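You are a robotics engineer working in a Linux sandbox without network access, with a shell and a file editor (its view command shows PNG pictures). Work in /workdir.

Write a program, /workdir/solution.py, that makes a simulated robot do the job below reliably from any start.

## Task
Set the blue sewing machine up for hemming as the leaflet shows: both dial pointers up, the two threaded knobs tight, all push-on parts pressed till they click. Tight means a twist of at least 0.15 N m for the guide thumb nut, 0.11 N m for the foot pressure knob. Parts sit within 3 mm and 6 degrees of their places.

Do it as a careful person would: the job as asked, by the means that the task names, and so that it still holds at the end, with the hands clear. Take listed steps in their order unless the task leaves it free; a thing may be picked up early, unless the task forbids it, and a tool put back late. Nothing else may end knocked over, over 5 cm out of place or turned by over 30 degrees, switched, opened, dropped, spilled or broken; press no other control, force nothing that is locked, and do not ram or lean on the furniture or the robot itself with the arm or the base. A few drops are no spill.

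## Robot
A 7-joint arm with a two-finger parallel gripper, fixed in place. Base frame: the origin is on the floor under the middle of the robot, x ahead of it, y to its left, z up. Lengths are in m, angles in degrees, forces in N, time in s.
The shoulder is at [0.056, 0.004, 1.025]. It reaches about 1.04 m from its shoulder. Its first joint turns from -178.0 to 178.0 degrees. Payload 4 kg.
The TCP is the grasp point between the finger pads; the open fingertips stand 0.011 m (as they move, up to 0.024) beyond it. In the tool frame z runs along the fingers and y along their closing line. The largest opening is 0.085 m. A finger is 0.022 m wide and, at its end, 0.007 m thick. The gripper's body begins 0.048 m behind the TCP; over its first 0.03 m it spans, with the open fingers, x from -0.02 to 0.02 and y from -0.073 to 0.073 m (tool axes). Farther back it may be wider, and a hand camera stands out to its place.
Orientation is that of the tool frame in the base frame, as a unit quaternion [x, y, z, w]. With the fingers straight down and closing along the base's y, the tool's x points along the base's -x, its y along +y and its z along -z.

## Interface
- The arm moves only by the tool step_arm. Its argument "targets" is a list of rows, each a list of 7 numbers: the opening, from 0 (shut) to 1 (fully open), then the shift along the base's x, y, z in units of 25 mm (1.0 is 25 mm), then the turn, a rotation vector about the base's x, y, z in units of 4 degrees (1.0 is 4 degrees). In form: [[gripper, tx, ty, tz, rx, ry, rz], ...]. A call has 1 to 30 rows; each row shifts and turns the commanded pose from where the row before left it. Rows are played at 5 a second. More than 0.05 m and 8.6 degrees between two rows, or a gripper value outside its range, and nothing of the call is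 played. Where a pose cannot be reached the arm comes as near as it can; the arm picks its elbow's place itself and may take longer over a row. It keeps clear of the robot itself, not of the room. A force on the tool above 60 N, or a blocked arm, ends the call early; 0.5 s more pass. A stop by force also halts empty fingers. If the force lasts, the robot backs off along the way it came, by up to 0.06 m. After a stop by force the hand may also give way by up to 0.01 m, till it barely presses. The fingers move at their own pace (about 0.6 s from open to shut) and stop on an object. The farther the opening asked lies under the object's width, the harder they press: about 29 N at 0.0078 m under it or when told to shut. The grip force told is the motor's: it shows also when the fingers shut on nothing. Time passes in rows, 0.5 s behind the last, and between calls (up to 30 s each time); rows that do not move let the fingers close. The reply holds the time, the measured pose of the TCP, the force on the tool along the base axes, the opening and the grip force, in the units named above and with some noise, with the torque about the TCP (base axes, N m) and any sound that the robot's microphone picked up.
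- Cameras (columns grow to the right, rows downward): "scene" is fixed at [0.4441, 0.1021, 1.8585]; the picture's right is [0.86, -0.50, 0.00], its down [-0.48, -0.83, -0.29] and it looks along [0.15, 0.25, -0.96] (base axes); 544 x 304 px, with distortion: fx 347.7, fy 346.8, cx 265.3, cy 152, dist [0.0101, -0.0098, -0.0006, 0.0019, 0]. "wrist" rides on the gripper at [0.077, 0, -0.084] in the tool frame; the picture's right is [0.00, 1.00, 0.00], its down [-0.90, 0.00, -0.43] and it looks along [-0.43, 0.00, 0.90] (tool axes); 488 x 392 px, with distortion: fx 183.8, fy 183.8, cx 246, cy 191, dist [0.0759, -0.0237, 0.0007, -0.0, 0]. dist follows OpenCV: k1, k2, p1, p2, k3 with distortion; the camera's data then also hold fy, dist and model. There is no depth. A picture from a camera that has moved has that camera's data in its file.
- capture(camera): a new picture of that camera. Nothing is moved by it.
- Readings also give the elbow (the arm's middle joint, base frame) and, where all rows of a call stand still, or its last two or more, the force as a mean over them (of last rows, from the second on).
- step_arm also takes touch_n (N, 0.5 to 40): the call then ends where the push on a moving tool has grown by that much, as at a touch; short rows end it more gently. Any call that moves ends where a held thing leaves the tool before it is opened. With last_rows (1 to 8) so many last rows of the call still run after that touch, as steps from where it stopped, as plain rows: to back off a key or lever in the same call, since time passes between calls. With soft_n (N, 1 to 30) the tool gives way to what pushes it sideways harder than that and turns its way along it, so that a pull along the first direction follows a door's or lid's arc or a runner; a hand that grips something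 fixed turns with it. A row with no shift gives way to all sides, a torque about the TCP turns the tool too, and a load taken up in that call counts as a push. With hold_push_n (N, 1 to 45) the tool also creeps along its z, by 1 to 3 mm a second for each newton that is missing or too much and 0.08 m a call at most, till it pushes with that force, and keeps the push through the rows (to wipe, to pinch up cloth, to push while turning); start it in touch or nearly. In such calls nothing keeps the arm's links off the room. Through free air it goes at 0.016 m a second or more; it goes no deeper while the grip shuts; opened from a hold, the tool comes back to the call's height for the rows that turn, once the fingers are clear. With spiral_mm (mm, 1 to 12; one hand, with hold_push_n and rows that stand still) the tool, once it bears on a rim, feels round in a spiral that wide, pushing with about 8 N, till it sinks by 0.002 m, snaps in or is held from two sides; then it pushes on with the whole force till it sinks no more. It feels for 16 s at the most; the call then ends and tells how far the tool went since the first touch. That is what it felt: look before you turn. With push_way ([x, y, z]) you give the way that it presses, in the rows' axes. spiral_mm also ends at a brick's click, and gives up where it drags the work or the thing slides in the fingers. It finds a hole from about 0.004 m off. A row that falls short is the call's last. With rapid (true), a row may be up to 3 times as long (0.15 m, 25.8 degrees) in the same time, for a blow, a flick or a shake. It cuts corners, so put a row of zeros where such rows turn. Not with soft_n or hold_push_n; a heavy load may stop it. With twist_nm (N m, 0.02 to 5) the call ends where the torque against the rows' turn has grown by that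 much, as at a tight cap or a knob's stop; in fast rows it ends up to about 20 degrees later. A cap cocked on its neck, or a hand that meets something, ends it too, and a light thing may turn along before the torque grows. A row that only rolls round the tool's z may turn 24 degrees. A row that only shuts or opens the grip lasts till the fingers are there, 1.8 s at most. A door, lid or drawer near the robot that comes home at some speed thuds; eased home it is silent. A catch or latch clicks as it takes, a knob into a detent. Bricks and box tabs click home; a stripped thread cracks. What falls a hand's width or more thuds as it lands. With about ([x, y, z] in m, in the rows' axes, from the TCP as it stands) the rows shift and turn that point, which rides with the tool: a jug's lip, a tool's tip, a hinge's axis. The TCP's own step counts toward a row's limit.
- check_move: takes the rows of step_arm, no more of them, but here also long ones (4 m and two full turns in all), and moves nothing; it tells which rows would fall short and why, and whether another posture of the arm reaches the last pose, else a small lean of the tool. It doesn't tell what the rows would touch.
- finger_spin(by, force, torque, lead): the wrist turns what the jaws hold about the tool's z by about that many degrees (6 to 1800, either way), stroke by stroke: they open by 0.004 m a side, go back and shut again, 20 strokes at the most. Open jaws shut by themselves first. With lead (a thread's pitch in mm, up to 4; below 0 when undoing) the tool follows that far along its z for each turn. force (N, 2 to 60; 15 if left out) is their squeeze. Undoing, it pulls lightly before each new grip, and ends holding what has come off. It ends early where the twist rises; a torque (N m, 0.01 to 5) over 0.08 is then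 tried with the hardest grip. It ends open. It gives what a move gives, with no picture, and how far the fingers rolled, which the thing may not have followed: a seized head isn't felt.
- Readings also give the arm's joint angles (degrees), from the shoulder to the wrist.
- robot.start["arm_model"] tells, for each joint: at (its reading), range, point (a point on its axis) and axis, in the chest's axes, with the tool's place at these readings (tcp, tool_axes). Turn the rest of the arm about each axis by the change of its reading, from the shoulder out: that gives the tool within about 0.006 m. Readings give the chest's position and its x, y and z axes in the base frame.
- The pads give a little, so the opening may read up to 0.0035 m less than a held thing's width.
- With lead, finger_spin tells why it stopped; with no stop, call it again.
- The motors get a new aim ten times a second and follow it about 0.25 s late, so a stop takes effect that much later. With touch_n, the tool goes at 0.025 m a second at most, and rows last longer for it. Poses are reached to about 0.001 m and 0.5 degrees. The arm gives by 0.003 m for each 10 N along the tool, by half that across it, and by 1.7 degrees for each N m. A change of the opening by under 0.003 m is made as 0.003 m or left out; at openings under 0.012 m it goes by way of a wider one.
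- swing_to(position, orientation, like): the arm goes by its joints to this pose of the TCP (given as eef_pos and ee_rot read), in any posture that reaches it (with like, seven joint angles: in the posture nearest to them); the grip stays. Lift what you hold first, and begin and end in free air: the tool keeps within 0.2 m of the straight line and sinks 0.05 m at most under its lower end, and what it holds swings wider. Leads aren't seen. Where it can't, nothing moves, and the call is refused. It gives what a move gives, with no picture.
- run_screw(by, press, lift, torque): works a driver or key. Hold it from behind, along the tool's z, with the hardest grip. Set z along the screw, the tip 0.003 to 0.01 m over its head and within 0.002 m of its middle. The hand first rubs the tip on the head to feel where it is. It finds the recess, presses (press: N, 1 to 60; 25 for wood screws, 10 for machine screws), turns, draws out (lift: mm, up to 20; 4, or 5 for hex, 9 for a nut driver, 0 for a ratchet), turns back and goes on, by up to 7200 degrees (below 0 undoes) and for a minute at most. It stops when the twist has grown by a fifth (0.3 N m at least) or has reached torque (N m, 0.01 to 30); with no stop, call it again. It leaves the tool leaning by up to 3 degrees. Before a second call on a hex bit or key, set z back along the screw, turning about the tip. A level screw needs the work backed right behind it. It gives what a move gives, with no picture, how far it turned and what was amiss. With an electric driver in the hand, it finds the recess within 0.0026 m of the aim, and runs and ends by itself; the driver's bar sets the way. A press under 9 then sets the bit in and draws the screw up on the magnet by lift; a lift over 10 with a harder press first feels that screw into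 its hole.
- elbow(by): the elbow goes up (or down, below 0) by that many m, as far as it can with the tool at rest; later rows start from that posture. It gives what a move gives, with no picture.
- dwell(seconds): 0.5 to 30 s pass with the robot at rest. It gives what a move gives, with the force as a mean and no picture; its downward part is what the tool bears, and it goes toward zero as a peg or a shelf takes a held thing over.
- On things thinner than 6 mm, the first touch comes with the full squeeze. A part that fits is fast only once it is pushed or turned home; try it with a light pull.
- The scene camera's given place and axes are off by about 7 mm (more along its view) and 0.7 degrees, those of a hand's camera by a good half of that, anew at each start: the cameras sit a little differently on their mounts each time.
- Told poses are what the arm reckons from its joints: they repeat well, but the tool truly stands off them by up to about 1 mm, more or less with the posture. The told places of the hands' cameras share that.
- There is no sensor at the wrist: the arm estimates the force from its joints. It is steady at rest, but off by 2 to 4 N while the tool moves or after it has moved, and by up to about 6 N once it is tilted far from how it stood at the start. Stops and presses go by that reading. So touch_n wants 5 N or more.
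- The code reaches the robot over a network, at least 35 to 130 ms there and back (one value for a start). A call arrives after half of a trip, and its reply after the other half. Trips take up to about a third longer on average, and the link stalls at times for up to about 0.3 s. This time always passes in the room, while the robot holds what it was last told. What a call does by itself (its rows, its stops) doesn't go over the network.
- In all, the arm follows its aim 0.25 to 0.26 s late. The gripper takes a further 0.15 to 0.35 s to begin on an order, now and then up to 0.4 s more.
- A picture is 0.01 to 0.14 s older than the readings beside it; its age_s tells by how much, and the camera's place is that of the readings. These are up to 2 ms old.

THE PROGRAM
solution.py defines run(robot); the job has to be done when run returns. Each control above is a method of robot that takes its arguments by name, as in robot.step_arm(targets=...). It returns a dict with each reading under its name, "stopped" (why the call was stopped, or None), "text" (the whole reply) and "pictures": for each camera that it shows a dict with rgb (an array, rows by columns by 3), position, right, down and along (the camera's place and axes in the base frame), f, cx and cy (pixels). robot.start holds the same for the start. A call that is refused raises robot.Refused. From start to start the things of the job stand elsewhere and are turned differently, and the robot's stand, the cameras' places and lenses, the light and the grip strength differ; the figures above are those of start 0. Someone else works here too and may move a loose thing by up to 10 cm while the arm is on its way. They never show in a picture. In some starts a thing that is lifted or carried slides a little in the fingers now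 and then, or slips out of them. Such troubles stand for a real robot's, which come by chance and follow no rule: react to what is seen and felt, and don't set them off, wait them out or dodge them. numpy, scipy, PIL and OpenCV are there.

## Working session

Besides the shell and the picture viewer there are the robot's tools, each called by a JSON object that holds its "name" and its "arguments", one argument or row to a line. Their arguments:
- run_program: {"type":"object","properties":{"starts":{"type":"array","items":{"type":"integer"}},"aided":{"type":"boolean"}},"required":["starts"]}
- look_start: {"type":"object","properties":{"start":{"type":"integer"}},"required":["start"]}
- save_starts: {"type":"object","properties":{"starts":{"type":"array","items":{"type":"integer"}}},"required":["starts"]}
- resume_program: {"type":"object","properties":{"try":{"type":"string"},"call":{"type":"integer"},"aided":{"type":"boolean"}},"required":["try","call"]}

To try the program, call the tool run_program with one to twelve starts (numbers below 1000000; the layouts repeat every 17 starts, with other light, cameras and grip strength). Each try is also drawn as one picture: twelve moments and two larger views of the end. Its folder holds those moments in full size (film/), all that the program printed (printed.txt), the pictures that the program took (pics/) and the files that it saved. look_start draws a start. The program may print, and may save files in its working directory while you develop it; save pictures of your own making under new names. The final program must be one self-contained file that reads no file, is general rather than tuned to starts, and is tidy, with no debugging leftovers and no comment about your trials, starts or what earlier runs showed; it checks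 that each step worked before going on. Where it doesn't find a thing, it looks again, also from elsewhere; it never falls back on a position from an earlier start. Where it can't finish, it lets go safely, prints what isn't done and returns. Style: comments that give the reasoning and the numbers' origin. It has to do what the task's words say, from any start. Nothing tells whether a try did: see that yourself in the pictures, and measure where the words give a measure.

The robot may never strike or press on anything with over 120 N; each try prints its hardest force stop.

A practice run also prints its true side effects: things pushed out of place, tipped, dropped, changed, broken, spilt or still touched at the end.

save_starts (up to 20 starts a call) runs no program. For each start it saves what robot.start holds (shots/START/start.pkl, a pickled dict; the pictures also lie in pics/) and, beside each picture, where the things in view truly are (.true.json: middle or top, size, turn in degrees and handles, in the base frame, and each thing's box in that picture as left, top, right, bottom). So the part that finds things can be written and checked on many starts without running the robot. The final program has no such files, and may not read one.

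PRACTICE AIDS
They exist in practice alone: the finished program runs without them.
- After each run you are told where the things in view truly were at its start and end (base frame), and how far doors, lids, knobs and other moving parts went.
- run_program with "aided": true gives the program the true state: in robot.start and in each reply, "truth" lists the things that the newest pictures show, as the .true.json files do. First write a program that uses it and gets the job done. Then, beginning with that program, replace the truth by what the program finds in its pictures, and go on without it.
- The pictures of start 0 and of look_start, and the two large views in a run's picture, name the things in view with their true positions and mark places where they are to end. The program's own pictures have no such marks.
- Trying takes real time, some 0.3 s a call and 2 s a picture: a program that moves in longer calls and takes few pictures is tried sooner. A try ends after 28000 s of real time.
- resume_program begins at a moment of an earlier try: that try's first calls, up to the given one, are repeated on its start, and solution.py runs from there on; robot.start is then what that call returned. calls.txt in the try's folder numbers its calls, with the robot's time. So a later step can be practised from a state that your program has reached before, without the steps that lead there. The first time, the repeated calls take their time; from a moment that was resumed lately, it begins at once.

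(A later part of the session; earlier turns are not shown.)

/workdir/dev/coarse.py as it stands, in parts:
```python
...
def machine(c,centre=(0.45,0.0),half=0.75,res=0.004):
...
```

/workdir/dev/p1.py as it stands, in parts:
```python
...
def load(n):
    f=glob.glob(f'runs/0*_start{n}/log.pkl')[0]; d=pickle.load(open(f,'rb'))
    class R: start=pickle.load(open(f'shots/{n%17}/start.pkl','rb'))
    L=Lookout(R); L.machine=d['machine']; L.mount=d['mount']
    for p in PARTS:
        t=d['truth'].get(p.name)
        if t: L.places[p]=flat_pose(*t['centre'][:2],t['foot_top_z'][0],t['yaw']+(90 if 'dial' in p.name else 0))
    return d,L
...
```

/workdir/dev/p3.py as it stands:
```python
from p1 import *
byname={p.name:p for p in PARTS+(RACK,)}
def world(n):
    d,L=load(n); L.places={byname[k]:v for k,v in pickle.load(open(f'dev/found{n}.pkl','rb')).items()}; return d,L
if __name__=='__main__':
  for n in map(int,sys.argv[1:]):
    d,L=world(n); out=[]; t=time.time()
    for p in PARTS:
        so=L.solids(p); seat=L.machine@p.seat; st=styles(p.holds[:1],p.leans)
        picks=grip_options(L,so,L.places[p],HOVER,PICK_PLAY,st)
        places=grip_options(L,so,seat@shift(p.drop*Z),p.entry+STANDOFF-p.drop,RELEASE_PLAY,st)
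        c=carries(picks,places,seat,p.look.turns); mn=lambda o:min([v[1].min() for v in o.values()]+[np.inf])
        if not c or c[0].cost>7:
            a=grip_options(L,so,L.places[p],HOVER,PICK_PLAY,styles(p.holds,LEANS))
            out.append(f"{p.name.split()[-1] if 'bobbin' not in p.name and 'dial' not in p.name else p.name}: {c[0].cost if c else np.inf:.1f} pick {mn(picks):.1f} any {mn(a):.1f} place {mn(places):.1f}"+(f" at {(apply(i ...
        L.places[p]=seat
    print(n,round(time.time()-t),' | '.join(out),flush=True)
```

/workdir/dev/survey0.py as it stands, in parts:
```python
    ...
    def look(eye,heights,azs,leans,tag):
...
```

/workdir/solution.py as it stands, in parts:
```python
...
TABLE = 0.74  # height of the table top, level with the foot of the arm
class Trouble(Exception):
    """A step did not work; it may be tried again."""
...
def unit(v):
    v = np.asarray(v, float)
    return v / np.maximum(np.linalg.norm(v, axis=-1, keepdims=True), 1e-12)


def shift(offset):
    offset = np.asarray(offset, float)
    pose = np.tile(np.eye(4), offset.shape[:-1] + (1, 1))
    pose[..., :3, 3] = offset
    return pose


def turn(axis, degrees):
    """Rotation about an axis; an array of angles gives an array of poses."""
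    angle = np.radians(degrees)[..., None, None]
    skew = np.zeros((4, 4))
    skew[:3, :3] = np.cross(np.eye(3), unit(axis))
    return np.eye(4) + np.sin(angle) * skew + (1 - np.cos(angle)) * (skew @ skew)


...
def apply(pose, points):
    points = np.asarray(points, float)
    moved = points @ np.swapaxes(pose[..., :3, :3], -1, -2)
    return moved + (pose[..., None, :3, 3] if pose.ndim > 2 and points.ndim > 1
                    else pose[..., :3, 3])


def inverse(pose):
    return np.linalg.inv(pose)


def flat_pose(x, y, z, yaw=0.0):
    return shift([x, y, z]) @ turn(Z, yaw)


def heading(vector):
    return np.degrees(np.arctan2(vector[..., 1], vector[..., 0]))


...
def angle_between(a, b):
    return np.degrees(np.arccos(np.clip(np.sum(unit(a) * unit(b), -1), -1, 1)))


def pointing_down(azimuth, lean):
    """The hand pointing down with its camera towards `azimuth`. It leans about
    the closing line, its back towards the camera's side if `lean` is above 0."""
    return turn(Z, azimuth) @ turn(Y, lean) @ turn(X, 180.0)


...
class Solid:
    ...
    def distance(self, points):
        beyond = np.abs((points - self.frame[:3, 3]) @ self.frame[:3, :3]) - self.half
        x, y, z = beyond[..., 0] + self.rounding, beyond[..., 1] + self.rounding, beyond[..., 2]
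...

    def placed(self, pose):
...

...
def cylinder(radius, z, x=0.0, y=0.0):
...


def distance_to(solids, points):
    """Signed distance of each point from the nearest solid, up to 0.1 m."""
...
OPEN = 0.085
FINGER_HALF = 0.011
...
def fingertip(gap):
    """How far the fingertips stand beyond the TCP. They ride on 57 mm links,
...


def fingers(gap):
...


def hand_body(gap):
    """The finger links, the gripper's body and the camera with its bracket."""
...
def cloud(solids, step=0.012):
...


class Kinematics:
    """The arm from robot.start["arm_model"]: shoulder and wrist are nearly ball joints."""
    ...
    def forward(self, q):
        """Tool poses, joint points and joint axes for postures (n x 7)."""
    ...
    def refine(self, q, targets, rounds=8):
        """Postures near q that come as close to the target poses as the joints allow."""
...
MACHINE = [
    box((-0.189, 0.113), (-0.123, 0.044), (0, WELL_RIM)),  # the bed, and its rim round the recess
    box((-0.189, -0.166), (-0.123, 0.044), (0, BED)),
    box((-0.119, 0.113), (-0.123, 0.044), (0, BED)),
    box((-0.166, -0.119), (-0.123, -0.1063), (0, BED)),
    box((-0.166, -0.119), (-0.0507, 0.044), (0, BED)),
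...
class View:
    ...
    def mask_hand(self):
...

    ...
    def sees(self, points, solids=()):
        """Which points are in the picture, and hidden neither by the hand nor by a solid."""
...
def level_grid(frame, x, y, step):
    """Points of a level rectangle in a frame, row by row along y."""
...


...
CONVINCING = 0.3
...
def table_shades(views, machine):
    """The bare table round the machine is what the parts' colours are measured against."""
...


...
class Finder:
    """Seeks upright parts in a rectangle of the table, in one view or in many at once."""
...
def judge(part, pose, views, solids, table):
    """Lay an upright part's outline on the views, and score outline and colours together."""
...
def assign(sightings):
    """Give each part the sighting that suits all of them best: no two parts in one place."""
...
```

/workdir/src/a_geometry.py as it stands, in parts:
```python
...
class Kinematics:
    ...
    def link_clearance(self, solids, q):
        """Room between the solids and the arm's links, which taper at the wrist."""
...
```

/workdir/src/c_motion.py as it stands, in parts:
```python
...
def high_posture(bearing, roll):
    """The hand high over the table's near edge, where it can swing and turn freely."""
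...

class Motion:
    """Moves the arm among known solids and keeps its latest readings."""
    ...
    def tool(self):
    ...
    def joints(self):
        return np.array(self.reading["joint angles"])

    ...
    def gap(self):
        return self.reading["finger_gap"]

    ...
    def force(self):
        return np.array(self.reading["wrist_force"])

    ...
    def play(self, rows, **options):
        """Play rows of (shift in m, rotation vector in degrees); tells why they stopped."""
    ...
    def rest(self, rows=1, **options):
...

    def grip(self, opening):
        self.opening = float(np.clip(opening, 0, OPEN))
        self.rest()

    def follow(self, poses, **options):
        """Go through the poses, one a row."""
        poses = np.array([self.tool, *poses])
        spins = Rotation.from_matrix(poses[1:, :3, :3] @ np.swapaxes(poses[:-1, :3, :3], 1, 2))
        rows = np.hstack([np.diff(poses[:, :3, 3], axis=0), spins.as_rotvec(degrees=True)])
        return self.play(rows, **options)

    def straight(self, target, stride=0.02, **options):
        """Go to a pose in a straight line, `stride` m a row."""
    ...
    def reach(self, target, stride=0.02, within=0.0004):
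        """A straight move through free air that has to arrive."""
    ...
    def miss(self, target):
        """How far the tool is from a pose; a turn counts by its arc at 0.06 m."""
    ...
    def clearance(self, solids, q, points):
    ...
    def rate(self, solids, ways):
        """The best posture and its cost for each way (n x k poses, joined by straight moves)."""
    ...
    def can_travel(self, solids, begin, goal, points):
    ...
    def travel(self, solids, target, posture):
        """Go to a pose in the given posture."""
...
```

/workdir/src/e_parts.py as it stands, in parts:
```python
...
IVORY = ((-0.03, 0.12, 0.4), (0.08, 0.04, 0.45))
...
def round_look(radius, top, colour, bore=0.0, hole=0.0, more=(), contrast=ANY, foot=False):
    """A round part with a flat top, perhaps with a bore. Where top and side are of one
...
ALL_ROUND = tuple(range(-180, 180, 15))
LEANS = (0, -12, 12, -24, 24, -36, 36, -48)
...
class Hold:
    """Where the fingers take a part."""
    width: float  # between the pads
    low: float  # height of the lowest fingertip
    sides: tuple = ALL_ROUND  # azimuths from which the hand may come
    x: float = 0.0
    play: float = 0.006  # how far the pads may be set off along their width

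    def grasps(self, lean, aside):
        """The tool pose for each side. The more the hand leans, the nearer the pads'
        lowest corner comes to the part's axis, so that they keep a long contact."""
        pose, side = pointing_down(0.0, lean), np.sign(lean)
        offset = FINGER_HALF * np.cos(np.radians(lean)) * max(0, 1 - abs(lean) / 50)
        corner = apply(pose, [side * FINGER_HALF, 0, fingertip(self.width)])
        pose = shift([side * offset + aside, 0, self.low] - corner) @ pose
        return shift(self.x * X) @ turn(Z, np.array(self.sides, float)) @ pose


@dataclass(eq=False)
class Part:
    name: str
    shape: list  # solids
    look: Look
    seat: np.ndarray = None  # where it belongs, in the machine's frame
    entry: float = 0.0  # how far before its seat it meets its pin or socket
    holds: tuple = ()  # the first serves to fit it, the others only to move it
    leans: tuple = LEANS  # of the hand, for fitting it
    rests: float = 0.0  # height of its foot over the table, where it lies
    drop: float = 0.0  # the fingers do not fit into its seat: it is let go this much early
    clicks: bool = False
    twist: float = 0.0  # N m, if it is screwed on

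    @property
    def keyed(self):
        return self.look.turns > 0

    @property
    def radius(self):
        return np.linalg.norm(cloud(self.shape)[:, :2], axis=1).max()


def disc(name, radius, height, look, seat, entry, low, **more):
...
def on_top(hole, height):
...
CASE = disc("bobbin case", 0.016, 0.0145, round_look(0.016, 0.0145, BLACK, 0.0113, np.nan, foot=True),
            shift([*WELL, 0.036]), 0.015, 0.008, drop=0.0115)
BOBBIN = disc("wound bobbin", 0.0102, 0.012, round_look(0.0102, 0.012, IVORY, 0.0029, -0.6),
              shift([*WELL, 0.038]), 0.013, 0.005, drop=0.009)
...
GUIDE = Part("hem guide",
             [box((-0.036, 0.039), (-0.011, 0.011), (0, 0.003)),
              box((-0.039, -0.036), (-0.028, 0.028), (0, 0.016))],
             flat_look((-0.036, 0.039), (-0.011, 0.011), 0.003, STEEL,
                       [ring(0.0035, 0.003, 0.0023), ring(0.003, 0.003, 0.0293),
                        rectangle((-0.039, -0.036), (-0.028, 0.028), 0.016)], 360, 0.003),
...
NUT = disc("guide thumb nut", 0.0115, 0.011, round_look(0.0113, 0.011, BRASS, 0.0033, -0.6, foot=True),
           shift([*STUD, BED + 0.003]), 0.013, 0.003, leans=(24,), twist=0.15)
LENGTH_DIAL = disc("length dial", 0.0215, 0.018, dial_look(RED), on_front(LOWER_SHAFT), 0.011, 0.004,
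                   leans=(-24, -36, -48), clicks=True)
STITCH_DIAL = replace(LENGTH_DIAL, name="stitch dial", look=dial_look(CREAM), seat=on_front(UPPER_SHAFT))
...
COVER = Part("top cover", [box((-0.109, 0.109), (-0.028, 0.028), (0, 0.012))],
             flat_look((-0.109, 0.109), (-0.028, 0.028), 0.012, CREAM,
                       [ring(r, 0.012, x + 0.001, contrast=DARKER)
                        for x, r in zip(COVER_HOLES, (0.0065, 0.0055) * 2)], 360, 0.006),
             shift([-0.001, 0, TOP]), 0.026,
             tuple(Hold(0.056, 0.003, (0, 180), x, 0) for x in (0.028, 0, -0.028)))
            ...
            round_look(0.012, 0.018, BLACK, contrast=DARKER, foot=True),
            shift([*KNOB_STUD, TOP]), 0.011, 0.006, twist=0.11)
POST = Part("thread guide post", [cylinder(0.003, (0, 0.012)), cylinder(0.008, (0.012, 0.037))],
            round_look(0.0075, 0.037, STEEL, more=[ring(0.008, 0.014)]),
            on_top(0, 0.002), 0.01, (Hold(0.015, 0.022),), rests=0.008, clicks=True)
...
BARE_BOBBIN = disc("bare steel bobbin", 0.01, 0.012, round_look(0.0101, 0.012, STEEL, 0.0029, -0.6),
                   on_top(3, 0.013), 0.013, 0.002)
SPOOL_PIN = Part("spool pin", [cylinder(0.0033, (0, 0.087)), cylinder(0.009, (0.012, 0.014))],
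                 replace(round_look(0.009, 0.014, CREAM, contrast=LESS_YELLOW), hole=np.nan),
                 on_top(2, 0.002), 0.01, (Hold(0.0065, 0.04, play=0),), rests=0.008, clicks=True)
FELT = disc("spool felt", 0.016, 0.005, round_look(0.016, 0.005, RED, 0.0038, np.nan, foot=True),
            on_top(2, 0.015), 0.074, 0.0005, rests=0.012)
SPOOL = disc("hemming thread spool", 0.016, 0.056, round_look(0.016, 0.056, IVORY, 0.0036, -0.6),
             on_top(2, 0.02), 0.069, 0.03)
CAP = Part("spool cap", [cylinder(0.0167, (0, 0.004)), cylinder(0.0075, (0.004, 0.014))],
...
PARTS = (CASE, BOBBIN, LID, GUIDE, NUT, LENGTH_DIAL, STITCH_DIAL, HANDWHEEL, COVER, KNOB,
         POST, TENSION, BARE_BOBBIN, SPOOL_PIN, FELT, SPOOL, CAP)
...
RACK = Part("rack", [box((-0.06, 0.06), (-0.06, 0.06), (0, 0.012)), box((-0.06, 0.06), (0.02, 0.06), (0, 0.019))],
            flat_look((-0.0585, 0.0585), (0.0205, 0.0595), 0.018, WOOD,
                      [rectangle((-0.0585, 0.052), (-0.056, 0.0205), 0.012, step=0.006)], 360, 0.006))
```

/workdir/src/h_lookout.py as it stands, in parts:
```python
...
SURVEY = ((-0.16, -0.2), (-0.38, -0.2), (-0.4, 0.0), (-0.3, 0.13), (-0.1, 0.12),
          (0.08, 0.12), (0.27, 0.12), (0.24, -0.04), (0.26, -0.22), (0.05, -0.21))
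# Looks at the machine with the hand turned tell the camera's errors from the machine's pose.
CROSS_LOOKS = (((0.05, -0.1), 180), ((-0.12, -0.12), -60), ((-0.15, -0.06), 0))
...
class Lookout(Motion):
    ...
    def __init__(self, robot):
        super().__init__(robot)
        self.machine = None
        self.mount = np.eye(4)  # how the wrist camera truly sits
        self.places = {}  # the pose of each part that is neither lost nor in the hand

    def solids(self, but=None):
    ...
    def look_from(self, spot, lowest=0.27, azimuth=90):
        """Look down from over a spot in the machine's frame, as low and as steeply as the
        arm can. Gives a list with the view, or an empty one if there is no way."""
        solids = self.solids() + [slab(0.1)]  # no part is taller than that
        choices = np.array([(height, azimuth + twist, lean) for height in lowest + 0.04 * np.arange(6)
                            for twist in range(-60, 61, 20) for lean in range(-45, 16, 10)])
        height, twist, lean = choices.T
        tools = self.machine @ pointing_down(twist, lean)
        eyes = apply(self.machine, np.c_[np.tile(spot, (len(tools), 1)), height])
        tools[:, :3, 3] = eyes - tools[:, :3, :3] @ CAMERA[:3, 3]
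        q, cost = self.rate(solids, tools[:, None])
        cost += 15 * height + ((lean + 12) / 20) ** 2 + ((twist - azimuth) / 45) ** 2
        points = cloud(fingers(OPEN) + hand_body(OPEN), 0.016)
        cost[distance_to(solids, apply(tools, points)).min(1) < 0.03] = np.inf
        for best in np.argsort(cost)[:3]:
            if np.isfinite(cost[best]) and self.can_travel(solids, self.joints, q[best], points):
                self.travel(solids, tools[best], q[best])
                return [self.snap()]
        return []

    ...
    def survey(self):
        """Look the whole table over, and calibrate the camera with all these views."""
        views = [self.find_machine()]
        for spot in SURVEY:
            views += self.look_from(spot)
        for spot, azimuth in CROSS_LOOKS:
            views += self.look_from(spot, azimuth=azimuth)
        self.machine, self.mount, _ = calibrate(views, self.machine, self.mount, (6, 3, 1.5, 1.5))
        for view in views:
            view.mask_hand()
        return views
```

```bash
cd /workdir && python3 - <<'E'
p='src/e_parts.py'; s=open(p).read()
a=s.index("    def grasps(self, lean, aside):"); b=s.index("@dataclass(eq=False)")
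s=s[:a]+'''    on_corner: bool = False  # a leaning hand has its lowest corner right on the axis

    def grasps(self, lean, aside):
        """The tool pose for each side. The more the hand leans, the nearer the pads'
        lowest corner comes to the part's axis, so that they keep a long contact."""
        pose, side = pointing_down(0.0, lean), np.sign(lean)
        offset = FINGER_HALF * np.cos(np.radians(lean)) * max(0, 1 - abs(lean) / 50) * (not self.on_corner)
        corner = apply(pose, [side * FINGER_HALF, 0, fingertip(self.width)])
        pose = shift([side * offset + aside, 0, self.low] - corner) @ pose
        return shift(self.x * X) @ turn(Z, np.array(self.sides, float)) @ pose


'''+s[b:]
s=s.replace("""pads may be set off along their width

    on_corner""","""pads may be set off along their width
    on_corner""")
s=s.replace("""    drop: float = 0.0  # the fingers do not fit into its seat: it is let go this much early
""","""    drop: float = 0.0  # it is let go this much early: over a narrow well, or on top of its thread
""")
s=s.replace("""    @property
    def radius(self):""","""    @property
    def height(self):
        return cloud(self.shape)[:, 2].max()

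    @property
    def radius(self):""")
s=s.replace("leans=(24,), twist=0.15)","leans=(24, 30, -24, -36), drop=0.006, twist=0.15)")
s=s.replace("0.011, 0.006, twist=0.11)","0.011, 0.006, drop=0.006, twist=0.11)")
s=s.replace("leans=(-24, -36, -48), clicks=True)","leans=(-24, -36, -48, -60), clicks=True)")
s=s.replace("(Hold(0.0065, 0.04, play=0),)","(Hold(0.0065, 0.016, play=0),)")
s=s.replace('''SPOOL = disc("hemming thread spool", 0.016, 0.056, round_look(0.016, 0.056, IVORY, 0.0036, -0.6),
             on_top(2, 0.02), 0.069, 0.03)''','''SPOOL = Part("hemming thread spool", [cylinder(0.016, (0, 0.056))],
             round_look(0.016, 0.056, IVORY, 0.0036, -0.6),
             on_top(2, 0.02), 0.069, (Hold(0.032, 0.03), Hold(0.032, 0.042)))''')
open(p,'w').write(s)
E
cat > src/g_plan.py <<'E'


# ------------------------------------------------------------ choosing grips

HOVER = 0.055  # from this far over a part the wrist camera sees it beyond the fingertips
STANDOFF = 0.025  # a held part waits this far before its pin or socket
PICK_PLAY, RELEASE_PLAY = 0.01, 0.005  # how much wider than the part the fingers open


@dataclass(frozen=True)
class Style:
    """How the hand stands on a part, from whichever side it comes."""
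    hold: Hold
    lean: float
    aside: float = 0.0

    @property
    def grasps(self):
        return self.hold.grasps(self.lean, self.aside)


@dataclass
class Approach:
    """The hand coming in along a part's axis from `distance` away."""
    cost: float
    tool: np.ndarray  # its pose at the end, in the frame of the part
    distance: float
    posture: np.ndarray  # the joints at the beginning


@dataclass
class Carry:
    """One way to take a part from where it is to where it goes."""
    hold: Hold
    pick: Approach
    place: Approach
    grasp: np.ndarray  # the tool in the frame of the part, once that is between the pads
    target: np.ndarray  # the pose of the part at the end

    @property
    def cost(self):
        return self.pick.cost + self.place.cost


def styles(holds, leans):
    return [Style(hold, lean, aside) for hold in holds for lean in leans
            for aside in (0.0, hold.play, -hold.play)[:3 if hold.play and abs(lean) <= 30 else 1]]


def approaches(motion, solids, pose, distance, play, choice, roll=0.0):
    """For each style and each side of a part at this pose, the approach if there is one.
    Those that leave the hand little room cost more. With `roll`, one finger goes lower."""
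    near = [solid for solid in solids[1:] if solid.distance(pose[:3, 3]) < 0.2 + distance]
    found = {}
    for style in choice:
        gap = style.hold.width + play
        tips, body = cloud(fingers(gap), 0.006), cloud(hand_body(gap))
        pads = shift((fingertip(gap) - 0.005) * Z)
        grasps = style.grasps @ pads @ turn(X, roll) @ inverse(pads)
        ways = np.stack([pose @ shift(share * distance * Z) @ grasps for share in (1, 0.5, 0)], 1)
        q, costs = motion.rate(solids, ways)
        for k in np.flatnonzero(np.isfinite(costs)):
            room = distance_to(near + solids[:1], apply(ways[k], body)).min() - 0.003
            if room >= 0:
                room = min(room, distance_to(near + solids[:bool(roll)], apply(ways[k], tips)).min() + 0.0005)
            if room >= 0:
                cost = costs[k] + 3 * max(0, 1 - room / 0.012) ** 2 + (style.lean / 56) ** 2
                cost += 2 * bool(style.aside) + bool(roll)
                found.setdefault(style, {})[k] = Approach(cost, grasps[k], distance, q[k])
    return found


def cheapest(options, count):
    """Keep only the styles with the cheapest approaches."""
    return dict(sorted(options.items(), key=lambda pair: min(a.cost for a in pair[1].values()))[:count])


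def carries(picks, places, target, turns):
    """Join the approaches at both ends, the cheapest first. A part may be taken from one side
    and delivered from another if that turns it by a multiple of `turns`, or if `turns` is 0."""
    found = []
    for style in (style for style in picks if style in places):
        hold, grasps = style.hold, style.grasps
        pairs = [(a, b) for a in picks[style] for b in places[style]
                 if (hold.sides[b] - hold.sides[a]) % (turns or 1) == 0]
        for a, b in sorted(pairs, key=lambda p: picks[style][p[0]].cost + places[style][p[1]].cost)[:3]:
            spun = target @ grasps[b] @ inverse(grasps[a])
            found.append(Carry(hold, picks[style][a], places[style][b], grasps[a], spun))
    return sorted(found, key=lambda carry: carry.cost)
E
python3 - <<'E'
p='/workdir/src/h_lookout.py'; s=open(p).read()
s=s.replace("""        self.places = {}  # the pose of each part that is neither lost nor in the hand
""","""        self.table = None  # the shades of the bare table
        self.places = {}  # the pose of each part that is neither lost nor in the hand
        self.fitted = []  # the parts that are on the machine
""")
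s=s.replace("""                self.travel(solids, tools[best], q[best])
                return [self.snap()]""","""                self.travel(solids, tools[best], q[best])
                self.grip(OPEN)
                return [self.snap()]""")
s=s.replace("""        for view in views:
            view.mask_hand()
        return views
""","""        for view in views:
            view.mask_hand()
        self.table = table_shades(views, self.machine)
        self.take_stock(views, self.machine, *REGION, PARTS + (RACK,))

    def screens(self):
        \"\"\"What may hide a loose part from the camera.\"\"\"
        return ([solid.placed(self.machine) for solid in MACHINE]
                + [solid.placed(self.places[part]) for part in self.fitted for solid in part.shape])

    def take_stock(self, views, frame, x, y, sought):
        \"\"\"Seek these parts in a rectangle of the table, where no other part is known to lie.\"\"\"
        finder = Finder(views, frame, x, y, self.screens(), self.table)
        taken = [pose[:2, 3] for part, pose in self.places.items() if part not in (*sought, RACK)]
        self.places.update(assign([
            sighting for part in sought for foot in {part.rests, 0.0} for sighting in finder.search(part, foot)
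            if all(np.linalg.norm(sighting.pose[:2, 3] - spot) > 0.012 for spot in taken)]))

    def search(self, part, near):
        \"\"\"Seek a lost part from three sides round a place, and then all over the table.\"\"\"
        spot = apply(inverse(self.machine), near)[:2]
        views = [view for offset in ((0, -0.06), (-0.07, 0.05), (0.07, 0.05))
                 for view in self.look_from(np.clip(spot + offset, (-0.42, -0.24), (0.28, 0.13)))]
        self.take_stock(views, self.machine @ flat_pose(*spot, 0), (-0.15, 0.15), (-0.15, 0.15), [part])
        if part not in self.places:
            views += [view for spot in SURVEY for view in self.look_from(spot)]
            self.take_stock(views, self.machine, *REGION, [part])
        if part not in self.places:
            raise Trouble("it was not found")

    def spot_again(self, part, view):
        \"\"\"The pose of a loose part as this view shows it, or None if it is not where it was.
        Where the view cannot tell, the known pose stands.\"\"\"
        pose, screens = self.places[part], self.screens()
        if (angle_between(view.eye - pose[:3, 3], Z) > 55
                or view.sees(apply(pose, part.look.face), screens).mean() < 0.4):
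            return pose
        best = judge(part, pose, [view], screens, self.table)
        if best.score < 2 * CONVINCING:
            span = (-part.radius - 0.02, part.radius + 0.02)
            finder = Finder([view], flat_pose(*pose[:2, 3], TABLE), span, span, screens, self.table)
            others = [sighting for sighting in finder.search(part, pose[2, 3] - TABLE)
                      if np.linalg.norm(sighting.pose[:3, 3] - pose[:3, 3]) < 0.012
                      and sighting.score > best.score + 0.1]
            best = others[0] if others else best
        return best.pose if best.score > 0.6 * CONVINCING else None
""")
s=s.replace("""# Looks at the machine with""","""REGION = (-0.54, 0.38), (-0.34, 0.27)  # where parts are sought, in the machine's frame
# Looks at the machine with""")
open(p,'w').write(s)
E
cat > src/i_handler.py <<'E'


# ---------------------------------------------------------- handling the parts

# Fingertip corners in two of the top cover's holes can draw it over the table.
IN_HOLES = Hold(0.061, 0.009, (-90, 90), -0.01, 0, on_corner=True)


class Handler(Lookout):
    """Picks parts up, and moves them to where they can be gripped as their seats need it."""

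    def __init__(self, robot):
        super().__init__(robot)
        self.held = None  # the part in the fingers
        self.carry = None  # how it is held, and where it is to go
        self.way_out = np.zeros(3)  # the shift that takes the hand out of a narrow place

    def go_before(self, pose, approach, opening):
        """Travel to where an approach to a part at this pose begins."""
        if opening < self.opening:
            self.grip(opening)
        self.travel(self.solids(), pose @ shift(approach.distance * Z) @ approach.tool, approach.posture)
        self.grip(opening)

    def first_free(self, options, posture):
        """The first of the options whose posture the arm can travel to."""
        points = cloud(fingers(self.gap) + hand_body(self.gap) + self.load, 0.014)
        for option in options[:4]:
            if self.can_travel(self.solids(), self.joints, posture(option), points):
                return option
        return options[0]

    def come_in(self, target, axis, distance, touch=8):
        """Go along an axis to a tool pose, the last of the way by touch. Gives what is left of it."""
        self.way_out = distance * axis
        self.reach(shift(0.012 * axis) @ target)
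        self.straight(target, 0.004, touch_n=touch)
        return (self.tool[:3, 3] - target[:3, 3]) @ axis

    def back_out(self):
        way, self.way_out = self.way_out, np.zeros(3)
        if way.any():
            self.straight(shift(way) @ self.tool)

    def confirm(self, part):
        """Look at a part from over it. Gives its exact pose, if it still lies as planned."""
        planned, pose = self.places[part], self.spot_again(part, self.snap())
        if pose is None:
            del self.places[part]
            self.search(part, planned[:3, 3])
            raise Trouble("it was not where it had been seen")
        if not part.keyed:
            pose = flat_pose(*pose[:3, 3], heading(planned[:3, 0]))
        self.places[part] = pose
        if np.abs(apply(pose, cloud(part.shape)) - apply(planned, cloud(part.shape))).max() > 0.005:
            raise Trouble("it has shifted")
        return pose

    def holding(self):
        width = self.carry.hold.width
        return self.held is not None and abs(self.gap - width) < min(0.004, 0.6 * width)

    def pick(self, part, options):
        """Take a part by the first of these carries that the arm can get to."""
        carry = self.first_free(options, lambda carry: carry.pick.posture)
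        self.go_before(self.places[part], carry.pick, carry.hold.width + PICK_PLAY)
        pose = self.confirm(part)
        if self.come_in(pose @ carry.pick.tool, Z, carry.pick.distance) > 0.002:
            raise Trouble("the fingers met something above the table")
        self.grip(0.0)
        self.held, self.carry = part, carry
        self.load = [solid.placed(inverse(carry.grasp)) for solid in part.shape]
        del self.places[part]
        if self.holding():
            self.back_out()
        if not self.holding():
            raise Trouble("the fingers did not get hold of it")

    def bring(self):
        """Take the held part to where its approach begins, and measure how it sits in the fingers."""
        carry = self.carry
        before = carry.target @ shift(carry.place.distance * Z)
        self.travel(self.solids(), before @ carry.grasp, carry.place.posture)
        if not self.holding():
            raise Trouble("it slipped out of the fingers")
        self.measure_held(self.snap())

    def measure_held(self, view):
        pass

    def let_go(self, pose):
        """Open the fingers on the held part, which stays at this pose, and draw back."""
        self.grip(self.carry.hold.width + RELEASE_PLAY)
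        self.places[self.held] = pose
        self.held, self.load = None, []
        self.back_out()

    def put_down(self):
        self.bring()
        carry = self.carry
        if self.come_in(shift(-0.001 * Z) @ carry.target @ carry.grasp, Z, carry.place.distance, 6) > 0.005:
            raise Trouble("something lies where it was to be put down")
        self.let_go(carry.target)

    def seatings(self, part):
        """The approaches by which a part can be brought to its seat."""
        end = self.machine @ part.seat @ shift(part.drop * Z)
        options = approaches(self, self.solids(but=part), end, part.entry + STANDOFF - part.drop,
                             RELEASE_PLAY, styles(part.holds[:1], part.leans))
        if not options:
            raise Trouble("the hand cannot get to its seat")
        return options

    def fittings(self, part, pose, seatings):
        """The carries that take a part from this pose straight to its seat."""
        picks = approaches(self, self.solids(but=part), pose, HOVER, PICK_PLAY, seatings)
        return carries(picks, seatings, self.machine @ part.seat @ shift(part.drop * Z), part.look.turns)

    def any_picks(self, part):
        """Ways to take a part just to move it: the usual ones first, then a much finer choice."""
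        solids, pose = self.solids(but=part), self.places[part]
        picks = approaches(self, solids, pose, HOVER, PICK_PLAY, styles(part.holds, LEANS))
        fine = [replace(hold, sides=tuple(range(-180, 180, 6)), play=0.007)
                for hold in part.holds[-1:] if hold.sides == ALL_ROUND]
        for roll in (0.0, 12.0, -12.0):
            if not picks:
                picks = approaches(self, solids, pose, 0.03, PICK_PLAY - 0.002,
                                   styles(fine, range(-66, 43, 6)), roll)
        return cheapest(picks, 6)

    def free_spots(self, part):
        """Places on the table for a part, the most open and the best within reach first."""
        spots = level_grid(self.machine, (-0.42, 0.29), (-0.25, 0.1), 0.025).reshape(-1, 3)
        room = distance_to(self.solids(but=part)[1:], spots + 0.005 * Z) - part.radius
        stretch = np.linalg.norm((spots - self.arm.shoulder)[:, :2], axis=1)
        order = np.argsort(((stretch - 0.52) / 0.15) ** 2 - np.minimum(room, 0.07) / 0.02)
        chosen = []
        for spot in spots[order][room[order] > 0.02]:
            if all(np.linalg.norm(spot - other) > 0.06 for other in chosen):
                chosen.append(spot)
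        return chosen[:10]

    def moves_aside(self, part, picks, seatings=None):
        """The carries to a free spot; with `seatings`, to one from which the part can be fitted."""
        solids, best = self.solids(but=part), (np.inf, [])
        for spot in self.free_spots(part):
            for yaw in range(0, part.look.turns or 1, 30):
                target = flat_pose(*spot, yaw)
                onward = [0.0] if seatings is None else [c.cost for c in self.fittings(part, target, seatings)]
                if onward:
                    places = approaches(self, solids, target, 0.04, RELEASE_PLAY, picks)
                    found = carries(picks, places, target, part.look.turns)
                    if found and found[0].place.cost + onward[0] < best[0]:
                        best = found[0].place.cost + onward[0], found
            if best[0] < 6:
                break
        return best[1]

    def drag_cover(self, seatings):
        """Draw the top cover away from what it lies against. False if there is no way."""
        solids, pose = self.solids(but=COVER), self.places[COVER]
        starts = approaches(self, solids, pose, 0.04, 0.0, styles([IN_HOLES], (-35, 35)))
        for length in (0.015, 0.025, 0.035, 0.05, 0.07):
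            for angle in (90, -90, 60, -60, 120, -120):
                way = length * (pose @ turn(Z, float(angle)))[:3, 0]
                swept = np.array([apply(shift(share * way) @ pose, cloud(COVER.shape)) for share in (0.5, 1)])
                if distance_to(solids[1:], swept).min() < 0.006:
                    continue
                target = shift(way) @ pose
                ends = approaches(self, solids, target, 0.04, 0.0, starts)
                # The fingers have to lean the way they pull, or they would ride up out of the holes.
                found = [carry for carry in carries(starts, ends, target, 360)
                         if (pose @ carry.grasp)[:3, 2] @ way < 0]
                if found and any(c.cost < 5 for c in self.fittings(COVER, shift(-0.003 * unit(way)) @ target, seatings)):
                    self.go_before(pose, found[0].pick, IN_HOLES.width)
                    pose = self.confirm(COVER)
                    if self.come_in(pose @ found[0].grasp, Z, 0.04, 5) > 0.002:
                        raise Trouble("the fingers missed its holes")
                    self.straight(shift(way) @ self.tool, 0.005, touch_n=15)
                    self.places[COVER] = self.tool @ inverse(found[0].grasp)
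                    self.places[COVER] = flat_pose(*self.places[COVER][:2, 3], TABLE, heading(pose[:3, 0]))
                    self.back_out()
                    return True
        return False

    def make_way(self, part, seatings):
        """Get a part into a place where it can be taken for fitting: move it, or else its neighbour."""
        if part not in (POST, SPOOL_PIN):  # these two do not stand without their rack
            found = self.moves_aside(part, self.any_picks(part), cheapest(seatings, 4))
            if found:
                self.pick(part, found)
                return self.put_down()
        if part is COVER and self.drag_cover(seatings):
            return None
        points = apply(self.places[part], cloud(part.shape))
        gaps = {other: distance_to([solid.placed(self.places[other]) for solid in other.shape], points).min()
                for other in self.places if other not in (part, RACK, POST, SPOOL_PIN, *self.fitted)}
        for other in sorted((other for other in gaps if gaps[other] < 0.08), key=gaps.get):
            found = self.moves_aside(other, self.any_picks(other))
            if found:
                self.pick(other, found)
                return self.put_down()
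        raise Trouble("the hand cannot get at it")

    def fetch(self, part):
        """Take a part so that it can be fitted, and bring it before its seat."""
        for _ in range(4):
            seatings = self.seatings(part)
            found = self.fittings(part, self.places[part], seatings)
            if found:
                self.pick(part, found)
                return self.bring()
            self.make_way(part, seatings)
        raise Trouble("the hand cannot get at it")
E
cat > src/j_job.py <<'E'


# ------------------------------------------------------------------ the job

PITCH = 0.001  # of both threads


class Job(Handler):
    """Fits the parts one after the other."""

    def __init__(self, robot):
        super().__init__(robot)
        self.last_seen = {}

    @property
    def clicked(self):
        return "snap" in self.heard

    def bear(self, axis, force, rows=5, **options):
        """Press against an axis with this force."""
        return self.rest(rows, hold_push_n=force, push_way=(-axis).tolist(), **options)

    def wiggle(self, pose, angle):
        """Turn the held part about its axis while leaning on it, which frees it where it binds."""
        axis = pose[:3, 2]
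        self.play(np.tile(np.r_[0, 0, 0, axis * angle / 3], (3, 1)), hold_push_n=7,
                  push_way=(-axis).tolist(), about=(pose[:3, 3] - self.tool[:3, 3]).tolist())

    def insert(self, part):
        """Slide the held part onto its pin or into its socket, and let go of it."""
        target, axis = self.carry.target, self.carry.target[:3, 2]
        end, entry = target @ self.carry.grasp, part.entry - part.drop

        def left():
            return (self.tool[:3, 3] - end[:3, 3]) @ axis

        self.heard = ""
        self.way_out = self.carry.place.distance * axis
        self.reach(shift((entry + 0.004) * axis) @ end)
        beyond = 0.0 if part in (CASE, BOBBIN) else 0.0015  # these two hang free until they drop
        self.straight(shift(-beyond * axis) @ end, 0.004, touch_n=7)
        if left() > max(entry - 0.003, 0.002):
            self.bear(axis, 25 if part.clicks else 8, 10, spiral_mm=4)
            if left() > max(entry - 0.002, 0.002) and not self.clicked:
                raise Trouble("it does not go in")
        if part.keyed and not part.clicks:
            for angle in (1, -2, 3, -4, 5, -6):
                if left() > 0.0012:
                    self.wiggle(self.tool @ inverse(self.carry.grasp), angle)
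        for force in (12, 20, 27) if part.clicks else (9,) * (left() > 0.0015):
            if not self.clicked and left() > -0.003:
                self.bear(axis, force)
        if abs(self.force @ axis) > 5:
            self.bear(axis, 2, 2)  # a bent arm would spring forward as the fingers open
        self.fitted.append(part)
        self.let_go(self.machine @ part.seat @ inverse(self.machine @ part.seat @ shift(part.drop * Z)) @ target)

    def press(self, part, forces=(20, 30)):
        """Press a part home with the shut fingertips."""
        pose = self.places[part]
        tips = Hold(0.0, part.height, play=0, on_corner=True)
        options = approaches(self, self.solids(but=part), pose, 0.035, 0.0, styles([tips], LEANS))
        options = sorted((approach for sides in options.values() for approach in sides.values()),
                         key=lambda approach: approach.cost)
        if not options:
            raise Trouble("the fingertips cannot get at it")
        approach = self.first_free(options, lambda approach: approach.posture)
        self.go_before(pose, approach, 0.0)
        self.come_in(pose @ shift(-0.002 * Z) @ approach.tool, pose[:3, 2], approach.distance, 7)
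        for force in forces:
            if not self.clicked:
                self.bear(pose[:3, 2], force)
        self.bear(pose[:3, 2], 2, 2)
        height = (inverse(pose) @ self.tool @ inverse(approach.tool))[2, 3]
        self.back_out()
        return height

    def stroke_plan(self, part):
        """The longest turn that the hand can give a knob: the tool's poses along it in the
        frame of the seat, clockwise, and the approach to the first of them."""
        seat, solids = self.machine @ part.seat, self.solids(but=part)
        hold = replace(part.holds[0], sides=tuple(np.arange(180, -180, -7.5)), play=0)
        options = approaches(self, solids, seat, 0.03, 0.008, styles([hold], (0, -12, 12, -24, 24, 30, -36)))
        for rows in range(12, 3, -1):
            runs = [(style, (first + np.arange(rows + 1)) % len(hold.sides))
                    for style, sides in options.items() for first in sides]
            runs = [(style, run) for style, run in runs if all(k in options[style] for k in run)]
            if runs:
                strokes = np.array([style.grasps[run] for style, run in runs])
                postures, costs = self.rate(solids, seat @ strokes[:, ::2])
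                costs += [max(options[style][k].cost for k in run) for style, run in runs]
                best = costs.argmin()
                if costs[best] < 8 or (np.isfinite(costs[best]) and rows <= 6):
                    return strokes[best], Approach(costs[best], strokes[best][0], 0.03, postures[best])
        raise Trouble("the hand has no room to turn it")

    def screw(self, part):
        """Run a knob down its thread stroke by stroke, and tighten it."""
        seat, opening = self.machine @ part.seat, part.holds[0].width + 0.008
        stroke, approach = self.stroke_plan(part)
        advance = PITCH * 7.5 * (len(stroke) - 1) / 360
        self.go_before(seat, approach, opening)
        self.come_in(seat @ shift(part.drop * Z) @ stroke[0], Z, approach.distance)
        height, stops = part.drop, 0
        for _ in range(int((part.drop + 1.5 * PITCH) / advance) + 3):
            begin = self.tool
            self.grip(0.0)
            heights = np.maximum(height - np.linspace(0, advance, len(stroke)), 0)
            way = seat @ shift(heights[:, None] * Z) @ stroke
            stopped = self.follow(way[1:], begin, twist_nm=part.twist + 0.03)
            stops, height = stops + 1 if stopped else 0, heights[-1]
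            self.after_stroke(part, stopped)
            self.grip(opening)
            if stops == 4:
                break
            reached = np.argmin([self.miss(pose) for pose in way])
            back = seat @ shift(height * Z) @ stroke[np.r_[reached:0:-2, 0, 0][1:]]
            self.follow(back, rapid=True)
        self.back_out()

    def after_stroke(self, part, stopped):
        pass

    def check(self, part):
        self.snap()

    def fit(self, part):
        if part not in self.places:
            self.search(part, self.last_seen.get(part, self.machine[:3, 3]))
        if part not in self.fitted:
            self.last_seen[part] = self.places[part][:3, 3]
            self.fetch(part)
            self.insert(part)
        if part.twist:
            self.screw(part)
        self.check(part)
        if part.clicks and not self.clicked:
            self.press(part)
            if not self.clicked:
                raise Trouble("no click was heard")

    def get_clear(self):
        """After trouble: leave the narrow place, and put down what is still in the fingers."""
        if self.held is not None and not self.holding():
            self.last_seen[self.held] = self.tool[:3, 3]
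            self.held, self.load = None, []
        self.back_out()
        if self.held is not None:
            raise Trouble("still holding")

    def run(self):
        self.survey()
        for part in PARTS:
            for _ in range(4):
                try:
                    self.fit(part)
                    break
                except Trouble as trouble:
                    print(f"{part.name}: {trouble}")
                    self.get_clear()
            else:
                return
        posture = high_posture(self.joints[0], self.joints[6])
        self.travel(self.solids(), self.arm.forward(posture[None])[0][0], posture)


def run(robot):
    Job(robot).run()
E
python3 - <<'E'
p='/workdir/src/c_motion.py'; s=open(p).read()
s=s.replace('''    def grip(self, opening):
        self.opening = float(np.clip(opening, 0, OPEN))
        self.rest()

    def follow(self, poses, **options):
        """Go through the poses, one a row."""
        poses = np.array([self.tool, *poses])''','''    def grip(self, opening):
        opening = float(np.clip(opening, 0, OPEN))
        if opening != self.opening:
            self.opening = opening
            self.rest()

    def follow(self, poses, begin=None, **options):
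        """Go through the poses, one a row. Rows count from the commanded pose, which has to be
        given as `begin` where a load has pushed the tool off it."""
        poses = np.array([self.tool if begin is None else begin, *poses])''')
open(p,'w').write(s)
E
cat > dev/tail.py <<'E'

import pickle,re,traceback
np.set_printoptions(suppress=True,linewidth=200,legacy="1.25")
PRESS_ALL=False
class Tap:
    def __init__(s,robot): s.r=robot; s.last=None; s.start=robot.start; s.Refused=robot.Refused
    def __getattr__(s,k): return getattr(s.r,k)
    def capture(s,**k):
        s.last=s.r.capture(**k); return s.last
class Dev(Job):
    def __init__(s,robot):
        super().__init__(Tap(robot)); s.log=[]; s.calls=[]; s.stack=['s']; s.part=None; s.lines=[]
    def note(s,*a): s.lines.append(f"{s.reading['time_s']:.0f} "+' '.join(map(str,a)))
    def call(s,c,**a):
        try: r=super().call(c,**a)
        except s.robot.Refused as e: s.note('REFUSED',c,str(e)[:60]); raise
        R=s.reading; t=[l for l in R['text'].split('\n') if not re.match(r'(time_s|eef_pos|ee_rot|wrist_force|torque|finger_gap|finger_force|joint angles|elbow|joints allow a turn about the tool.s z of|chest \w+|mean force):',l)]
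        s.calls.append(dict(c=c,opt={k:v for k,v in a.items() if k not in('targets','like','position','orientation')},n=len(a.get('targets',[])),t=R['time_s'],tool=s.tool,F=R['wrist_force'],T=R['torque'],gap=s.gap,ff=R['finger_force'],text=' '.join(t),stack='/'.join(s.stack),part=s.part and s.part.name,q=s.joints))
        return r
    def snap(s):
        v=super().snap(); r=s.robot.last
        s.log.append(dict(tag='/'.join(s.stack),part=s.part and s.part.name,pic=r['pictures']['wrist'],reading={k:v for k,v in s.reading.items() if k!='pictures'},truth=r.get('truth'),places={p.name:T for p,T in s.places.items()},held=s.held and s.held.name,grasp=s.held and s.carry.grasp,fitted=[p.name for p in s.fitted]))
        return v
    def fit(s,p):
        s.part=p; super().fit(p)
        if PRESS_ALL and p in (GUIDE,COVER,BARE_BOBBIN,SPOOL):
            s.heard=''; print(' press',p.name,round(s.press(p,(20,33))*1e3,1),s.clicked); s.snap()
    def after_stroke(s,p,stopped):
        if stopped: s.rest(3)
def wrap_(name):
    f=getattr(Dev,name)
    def g(s,*a,**k):
        s.stack.append(name)
        try: return f(s,*a,**k)
        finally: s.stack.pop()
    setattr(Dev,name,g)
for n_ in ('pick','bring','insert','press','screw','check','search','put_down','drag_cover','make_way','travel','get_clear'): wrap_(n_)
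def run(robot):
    d=Dev(robot)
    try: d.run()
    except Exception as e: print(d.part and d.part.name,traceback.format_exc()[-500:])
    finally: pickle.dump(dict(log=d.log,calls=d.calls,lines=d.lines,machine=d.machine,mount=d.mount,table=d.table,start={k:v for k,v in robot.start.items() if k!='pictures'}),open('log.pkl','wb'))
E
cat > dev/build.sh <<'E'
#!/bin/bash
# build.sh [dev tail]: concatenates src/*.py (+ a dev tail) into solution.py
cd /workdir; cat src/*.py "$@" > solution.py
E
cat > dev/dry.py <<'E'
# kinematic dry run of the whole job (no contact, no vision)
from p3 import *
import solution as S
class Fake:
    class Refused(Exception): pass
    def __init__(s,n):
        s.start=pickle.load(open(f'shots/{n%17}/start.pkl','rb')); s.arm=Kinematics(s.start); s.q=np.array(s.start['joint angles'],float); s.g=OPEN; s.t=0; s.job=None; s.n=0; s.worst=(1,)
        s.T=s.arm.forward(s.q[None])[0][0]
    def rep(s):
        s.n+=1; return {'eef_pos':s.T[:3,3].tolist(),'ee_rot':Rotation.from_matrix(s.T[:3,:3]).as_quat(),'joint angles':s.q.tolist(),'finger_gap':s.g,'wrist_force':[0,0,0],'text':'heard: snap','stopped':None,'time_s':s.t}
    def dwell(s,seconds): s.t+=seconds+0.3; return s.rep()
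    def swing_to(s,position,orientation,like):
        s.t+=1+np.abs(np.array(like)-s.q).max()/30; s.q=np.array(like); s.T=s.arm.forward(s.q[None])[0][0]; return s.rep()
    def step_arm(s,targets,about=None,**k):
        for r in targets:
            r=np.array(r); assert np.linalg.norm(r[1:4])*0.025<=0.05*(3 if k.get('rapid') else 1) and np.linalg.norm(r[4:])*4<=8.6*(3 if k.get('rapid') else 1),r
            s.T[:3,3]+=r[1:4]*0.025; s.T[:3,:3]=Rotation.from_rotvec(r[4:]*4,degrees=True).as_matrix()@s.T[:3,:3]; s.t+=0.2
            s.q=s.arm.refine(s.q[None],s.T[None],3)[0]
        s.g=targets[-1][0]*OPEN
        if s.g==0 and s.job.w: s.g=s.job.w
        s.t+=0.7; return s.rep()
class J(Job):
    w=0
    def survey(s): pass
    def snap(s): return None
    def spot_again(s,p,v): return s.places[p]
    def measure_held(s,v): pass
    def check(s,p): pass
    def pick(s,p,o):
        s.w=o[0].hold.width; super().pick(p,o)
    def put_down(s):
        print('  aside',s.held.name,(apply(inverse(s.machine),s.carry.target[:3,3])[:2]*1e3).round(),round(s.carry.pick.cost,1),round(s.carry.place.cost,1),end=';'); super().put_down()
    def drag_cover(s,a):
        b=s.places[COVER][:3,3]; r=super().drag_cover(a); print('  drag',r,((s.places[COVER][:3,3]-b)@s.machine[:3,:3]*1e3).round(),end=';'); return r
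    def stroke_plan(s,p):
        r=super().stroke_plan(p); print(f'  stroke {len(r[0])-1}/{angle_between(r[0][0][:3,2],-Z):.0f}/{r[1].cost:.1f}',end=';'); return r
    def get_clear(s): raise SystemError
if __name__=='__main__':
  for n in map(int,sys.argv[1:]):
    d,L=world(n); f=Fake(n); j=J(f); f.job=j; j.machine=L.machine; j.places=L.places; t=time.time(); print(n,end='')
    try: j.run()
    except SystemError: pass
    print(' =>',len(j.fitted),round(f.t),f.n,'cpu',round(time.time()-t),flush=True)
E
dev/build.sh; export OMP_NUM_THREADS=1 OPENBLAS_NUM_THREADS=1; (timeout 550 python3 dev/dry.py 17 22 24 > /tmp/a 2>&1 & timeout 550 python3 dev/dry.py 27 26 29 > /tmp/b 2>&1; wait); cat /tmp/a /tmp/b
```

```text
17Traceback (most recent call last):
  File "/workdir/dev/dry.py", line 41, in <module>
    try: j.run()
         ~~~~~^^
  File "/workdir/solution.py", line 1684, in run
    self.fit(part)
    ~~~~~~~~^^^^^^
  File "/workdir/solution.py", line 1661, in fit
    self.insert(part)
    ~~~~~~~~~~~^^^^^^
  File "/workdir/solution.py", line 1578, in insert
    for force in (12, 20, 27) if part.clicks else (9,) * (left() > 0.0015):
                                                  ~~~~~^~~~~~~~~~~~~~~~~~~
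TypeError: can't multiply sequence by non-int of type 'numpy.bool'
27Traceback (most recent call last):
  File "/workdir/dev/dry.py", line 41, in <module>
    try: j.run()
         ~~~~~^^
  File "/workdir/solution.py", line 1684, in run
    self.fit(part)
    ~~~~~~~~^^^^^^
  File "/workdir/solution.py", line 1661, in fit
    self.insert(part)
    ~~~~~~~~~~~^^^^^^
  File "/workdir/solution.py", line 1578, in insert
    for force in (12, 20, 27) if part.clicks else (9,) * (left() > 0.0015):
                                                  ~~~~~^~~~~~~~~~~~~~~~~~~
TypeError: can't multiply sequence by non-int of type 'numpy.bool'
```

```bash
cd /workdir && python3 - <<'E'
p='/workdir/src/j_job.py'; s=open(p).read()
s=s.replace("""        for force in (12, 20, 27) if part.clicks else (9,) * (left() > 0.0015):
            if not self.clicked and left() > -0.003:
                self.bear(axis, force)
""","""        if part.clicks:
            for force in (12, 20, 27):
                if not self.clicked and left() > -0.003:
                    self.bear(axis, force)
        elif left() > 0.0015:
            self.bear(axis, 9)
""")
s=s.replace("self.let_go(self.machine @ part.seat @ inverse(self.machine @ part.seat @ shift(part.drop * Z)) @ target)","self.let_go(target @ shift(-part.drop * Z))")
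open(p,'w').write(s)
E
dev/build.sh; export OMP_NUM_THREADS=1 OPENBLAS_NUM_THREADS=1; (timeout 570 python3 dev/dry.py 17 22 24 > /tmp/a 2>&1 & timeout 570 python3 dev/dry.py 27 26 29 > /tmp/b 2>&1; wait); cat /tmp/a /tmp/b
```

```text
17  aside guide thumb nut [ 280. -250.] 3.0 0.0;  stroke 12/36/2.8;  aside small handwheel [ 180. -250.] 0.2 0.2;  stroke 12/0/0.5;spool cap: no free way for the arm
 => 16 1000 547 cpu 154
22  aside guide thumb nut [-345. -175.] 4.2 2.1;  stroke 11/24/3.4;  stroke 12/0/0.5; => 17 975 552 cpu 173
24  stroke 12/36/4.3;  drag False [0. 0. 0.];  aside bare steel bobbin [-420. -125.] 0.0 0.0;  drag False [0. 0. 0.];top cover: the hand cannot get at it
 => 8 486 271 cpu 46
27  aside hem guide [ 280. -100.] 0.4 0.0;  stroke 12/36/3.1;  stroke 12/12/0.9;hemming thread spool: no free way for the arm
 => 15 897 511 cpu 133
26  stroke 12/36/2.8;  drag True [ -2. -35.   0.];  stroke 12/0/0.5; => 17 923 530 cpu 151
29  stroke 12/30/4.1;  stroke 12/0/0.5; => 17 927 530 cpu 117
```

```bash
cd /workdir && cat > dev/dry2.py <<'E'
from dry import *
n,name=int(sys.argv[1]),sys.argv[2]; p=byname[name]
d,L=world(n); f=Fake(n); j=J(f); f.job=j; j.machine=L.machine; j.places=L.places
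k=PARTS.index(p)
for q in PARTS[:k]: j.places[q]=j.machine@q.seat; j.fitted.append(q)
f.q=high_posture(heading(j.machine[:3,3]),0).astype(float); f.T=f.arm.forward(f.q[None])[0][0]; j.reading=f.rep()
orig=Motion.route
def route(s,solids,begin,goal,points):
    try: return orig(s,solids,begin,goal,points)
    except Trouble:
        T=s.arm.forward(np.array([begin,goal]))[0]
        print('FAIL',begin.round(),goal.round(),s.clearance(solids,np.array([begin,goal]),points).round(4),s.arm.link_clearance(solids,np.array([begin,goal])).round(4),(apply(inverse(s.machine),T[:,:3,3])*1e3).round().tolist(),(T[1,:3,:3].T@s.machine[:3,:3]).round(2).tolist()); raise
Motion.route=route
try: j.fit(p); print('ok')
except Trouble as e: print(e)
E
export OMP_NUM_THREADS=1 OPENBLAS_NUM_THREADS=1; python3 dev/dry2.py 17 "spool cap" & python3 dev/dry2.py 27 "hemming thread spool"; wait
```

```text
FAIL [50. 12.  0. 72.  0. 85.  0.] [ 47.  74.   0.  16. -16.  83.  24.] [0.042  0.0057] [0.042  0.0149] [[60.0, -185.0, 425.0], [-11.0, 108.0, 97.0]] [[-0.4, 0.89, 0.21], [0.88, 0.44, -0.2], [-0.27, 0.1, -0.96]]
FAIL [50. 12.  0. 72.  0. 85.  0.] [ 47.  74.   0.  16. -16.  83.  24.] [0.042  0.0057] [0.042  0.0149] [[60.0, -185.0, 425.0], [-11.0, 108.0, 97.0]] [[-0.4, 0.89, 0.21], [0.88, 0.44, -0.2], [-0.27, 0.1, -0.96]]
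FAIL [50. 12.  0. 72.  0. 85.  0.] [ 47.  74.   0.  16. -16.  83.  24.] [0.042  0.0057] [0.042  0.0149] [[60.0, -185.0, 425.0], [-11.0, 108.0, 97.0]] [[-0.4, 0.89, 0.21], [0.88, 0.44, -0.2], [-0.27, 0.1, -0.96]]
FAIL [50. 12.  0. 72.  0. 85.  0.] [ 47.  75.  -0.  16. -16.  83.  25.] [0.042  0.0059] [0.042  0.0157] [[60.0, -185.0, 425.0], [-10.0, 108.0, 97.0]] [[-0.4, 0.89, 0.21], [0.88, 0.44, -0.2], [-0.27, 0.1, -0.96]]
no free way for the arm
FAIL [24. 12.  0. 72.  0. 85.  0.] [ 35.  71.  -0.  26.   9.  76. -52.] [0.042  0.0073] [0.042 0.041] [[-37.0, -162.0, 425.0], [-25.0, 139.0, 86.0]] [[0.85, 0.49, 0.21], [0.5, -0.87, 0.0], [0.18, 0.1, -0.98]]
FAIL [24. 12.  0. 72.  0. 85.  0.] [ 35.  71.  -0.  26.   9.  76. -52.] [0.042  0.0073] [0.042 0.041] [[-37.0, -162.0, 425.0], [-25.0, 139.0, 86.0]] [[0.85, 0.49, 0.21], [0.5, -0.87, 0.0], [0.18, 0.1, -0.98]]
FAIL [24. 12.  0. 72.  0. 85.  0.] [ 35.  71.  -0.  26.   9.  76. -52.] [0.042  0.0073] [0.042 0.041] [[-37.0, -162.0, 425.0], [-25.0, 139.0, 86.0]] [[0.85, 0.49, 0.21], [0.5, -0.87, 0.0], [0.18, 0.1, -0.98]]
ok
```

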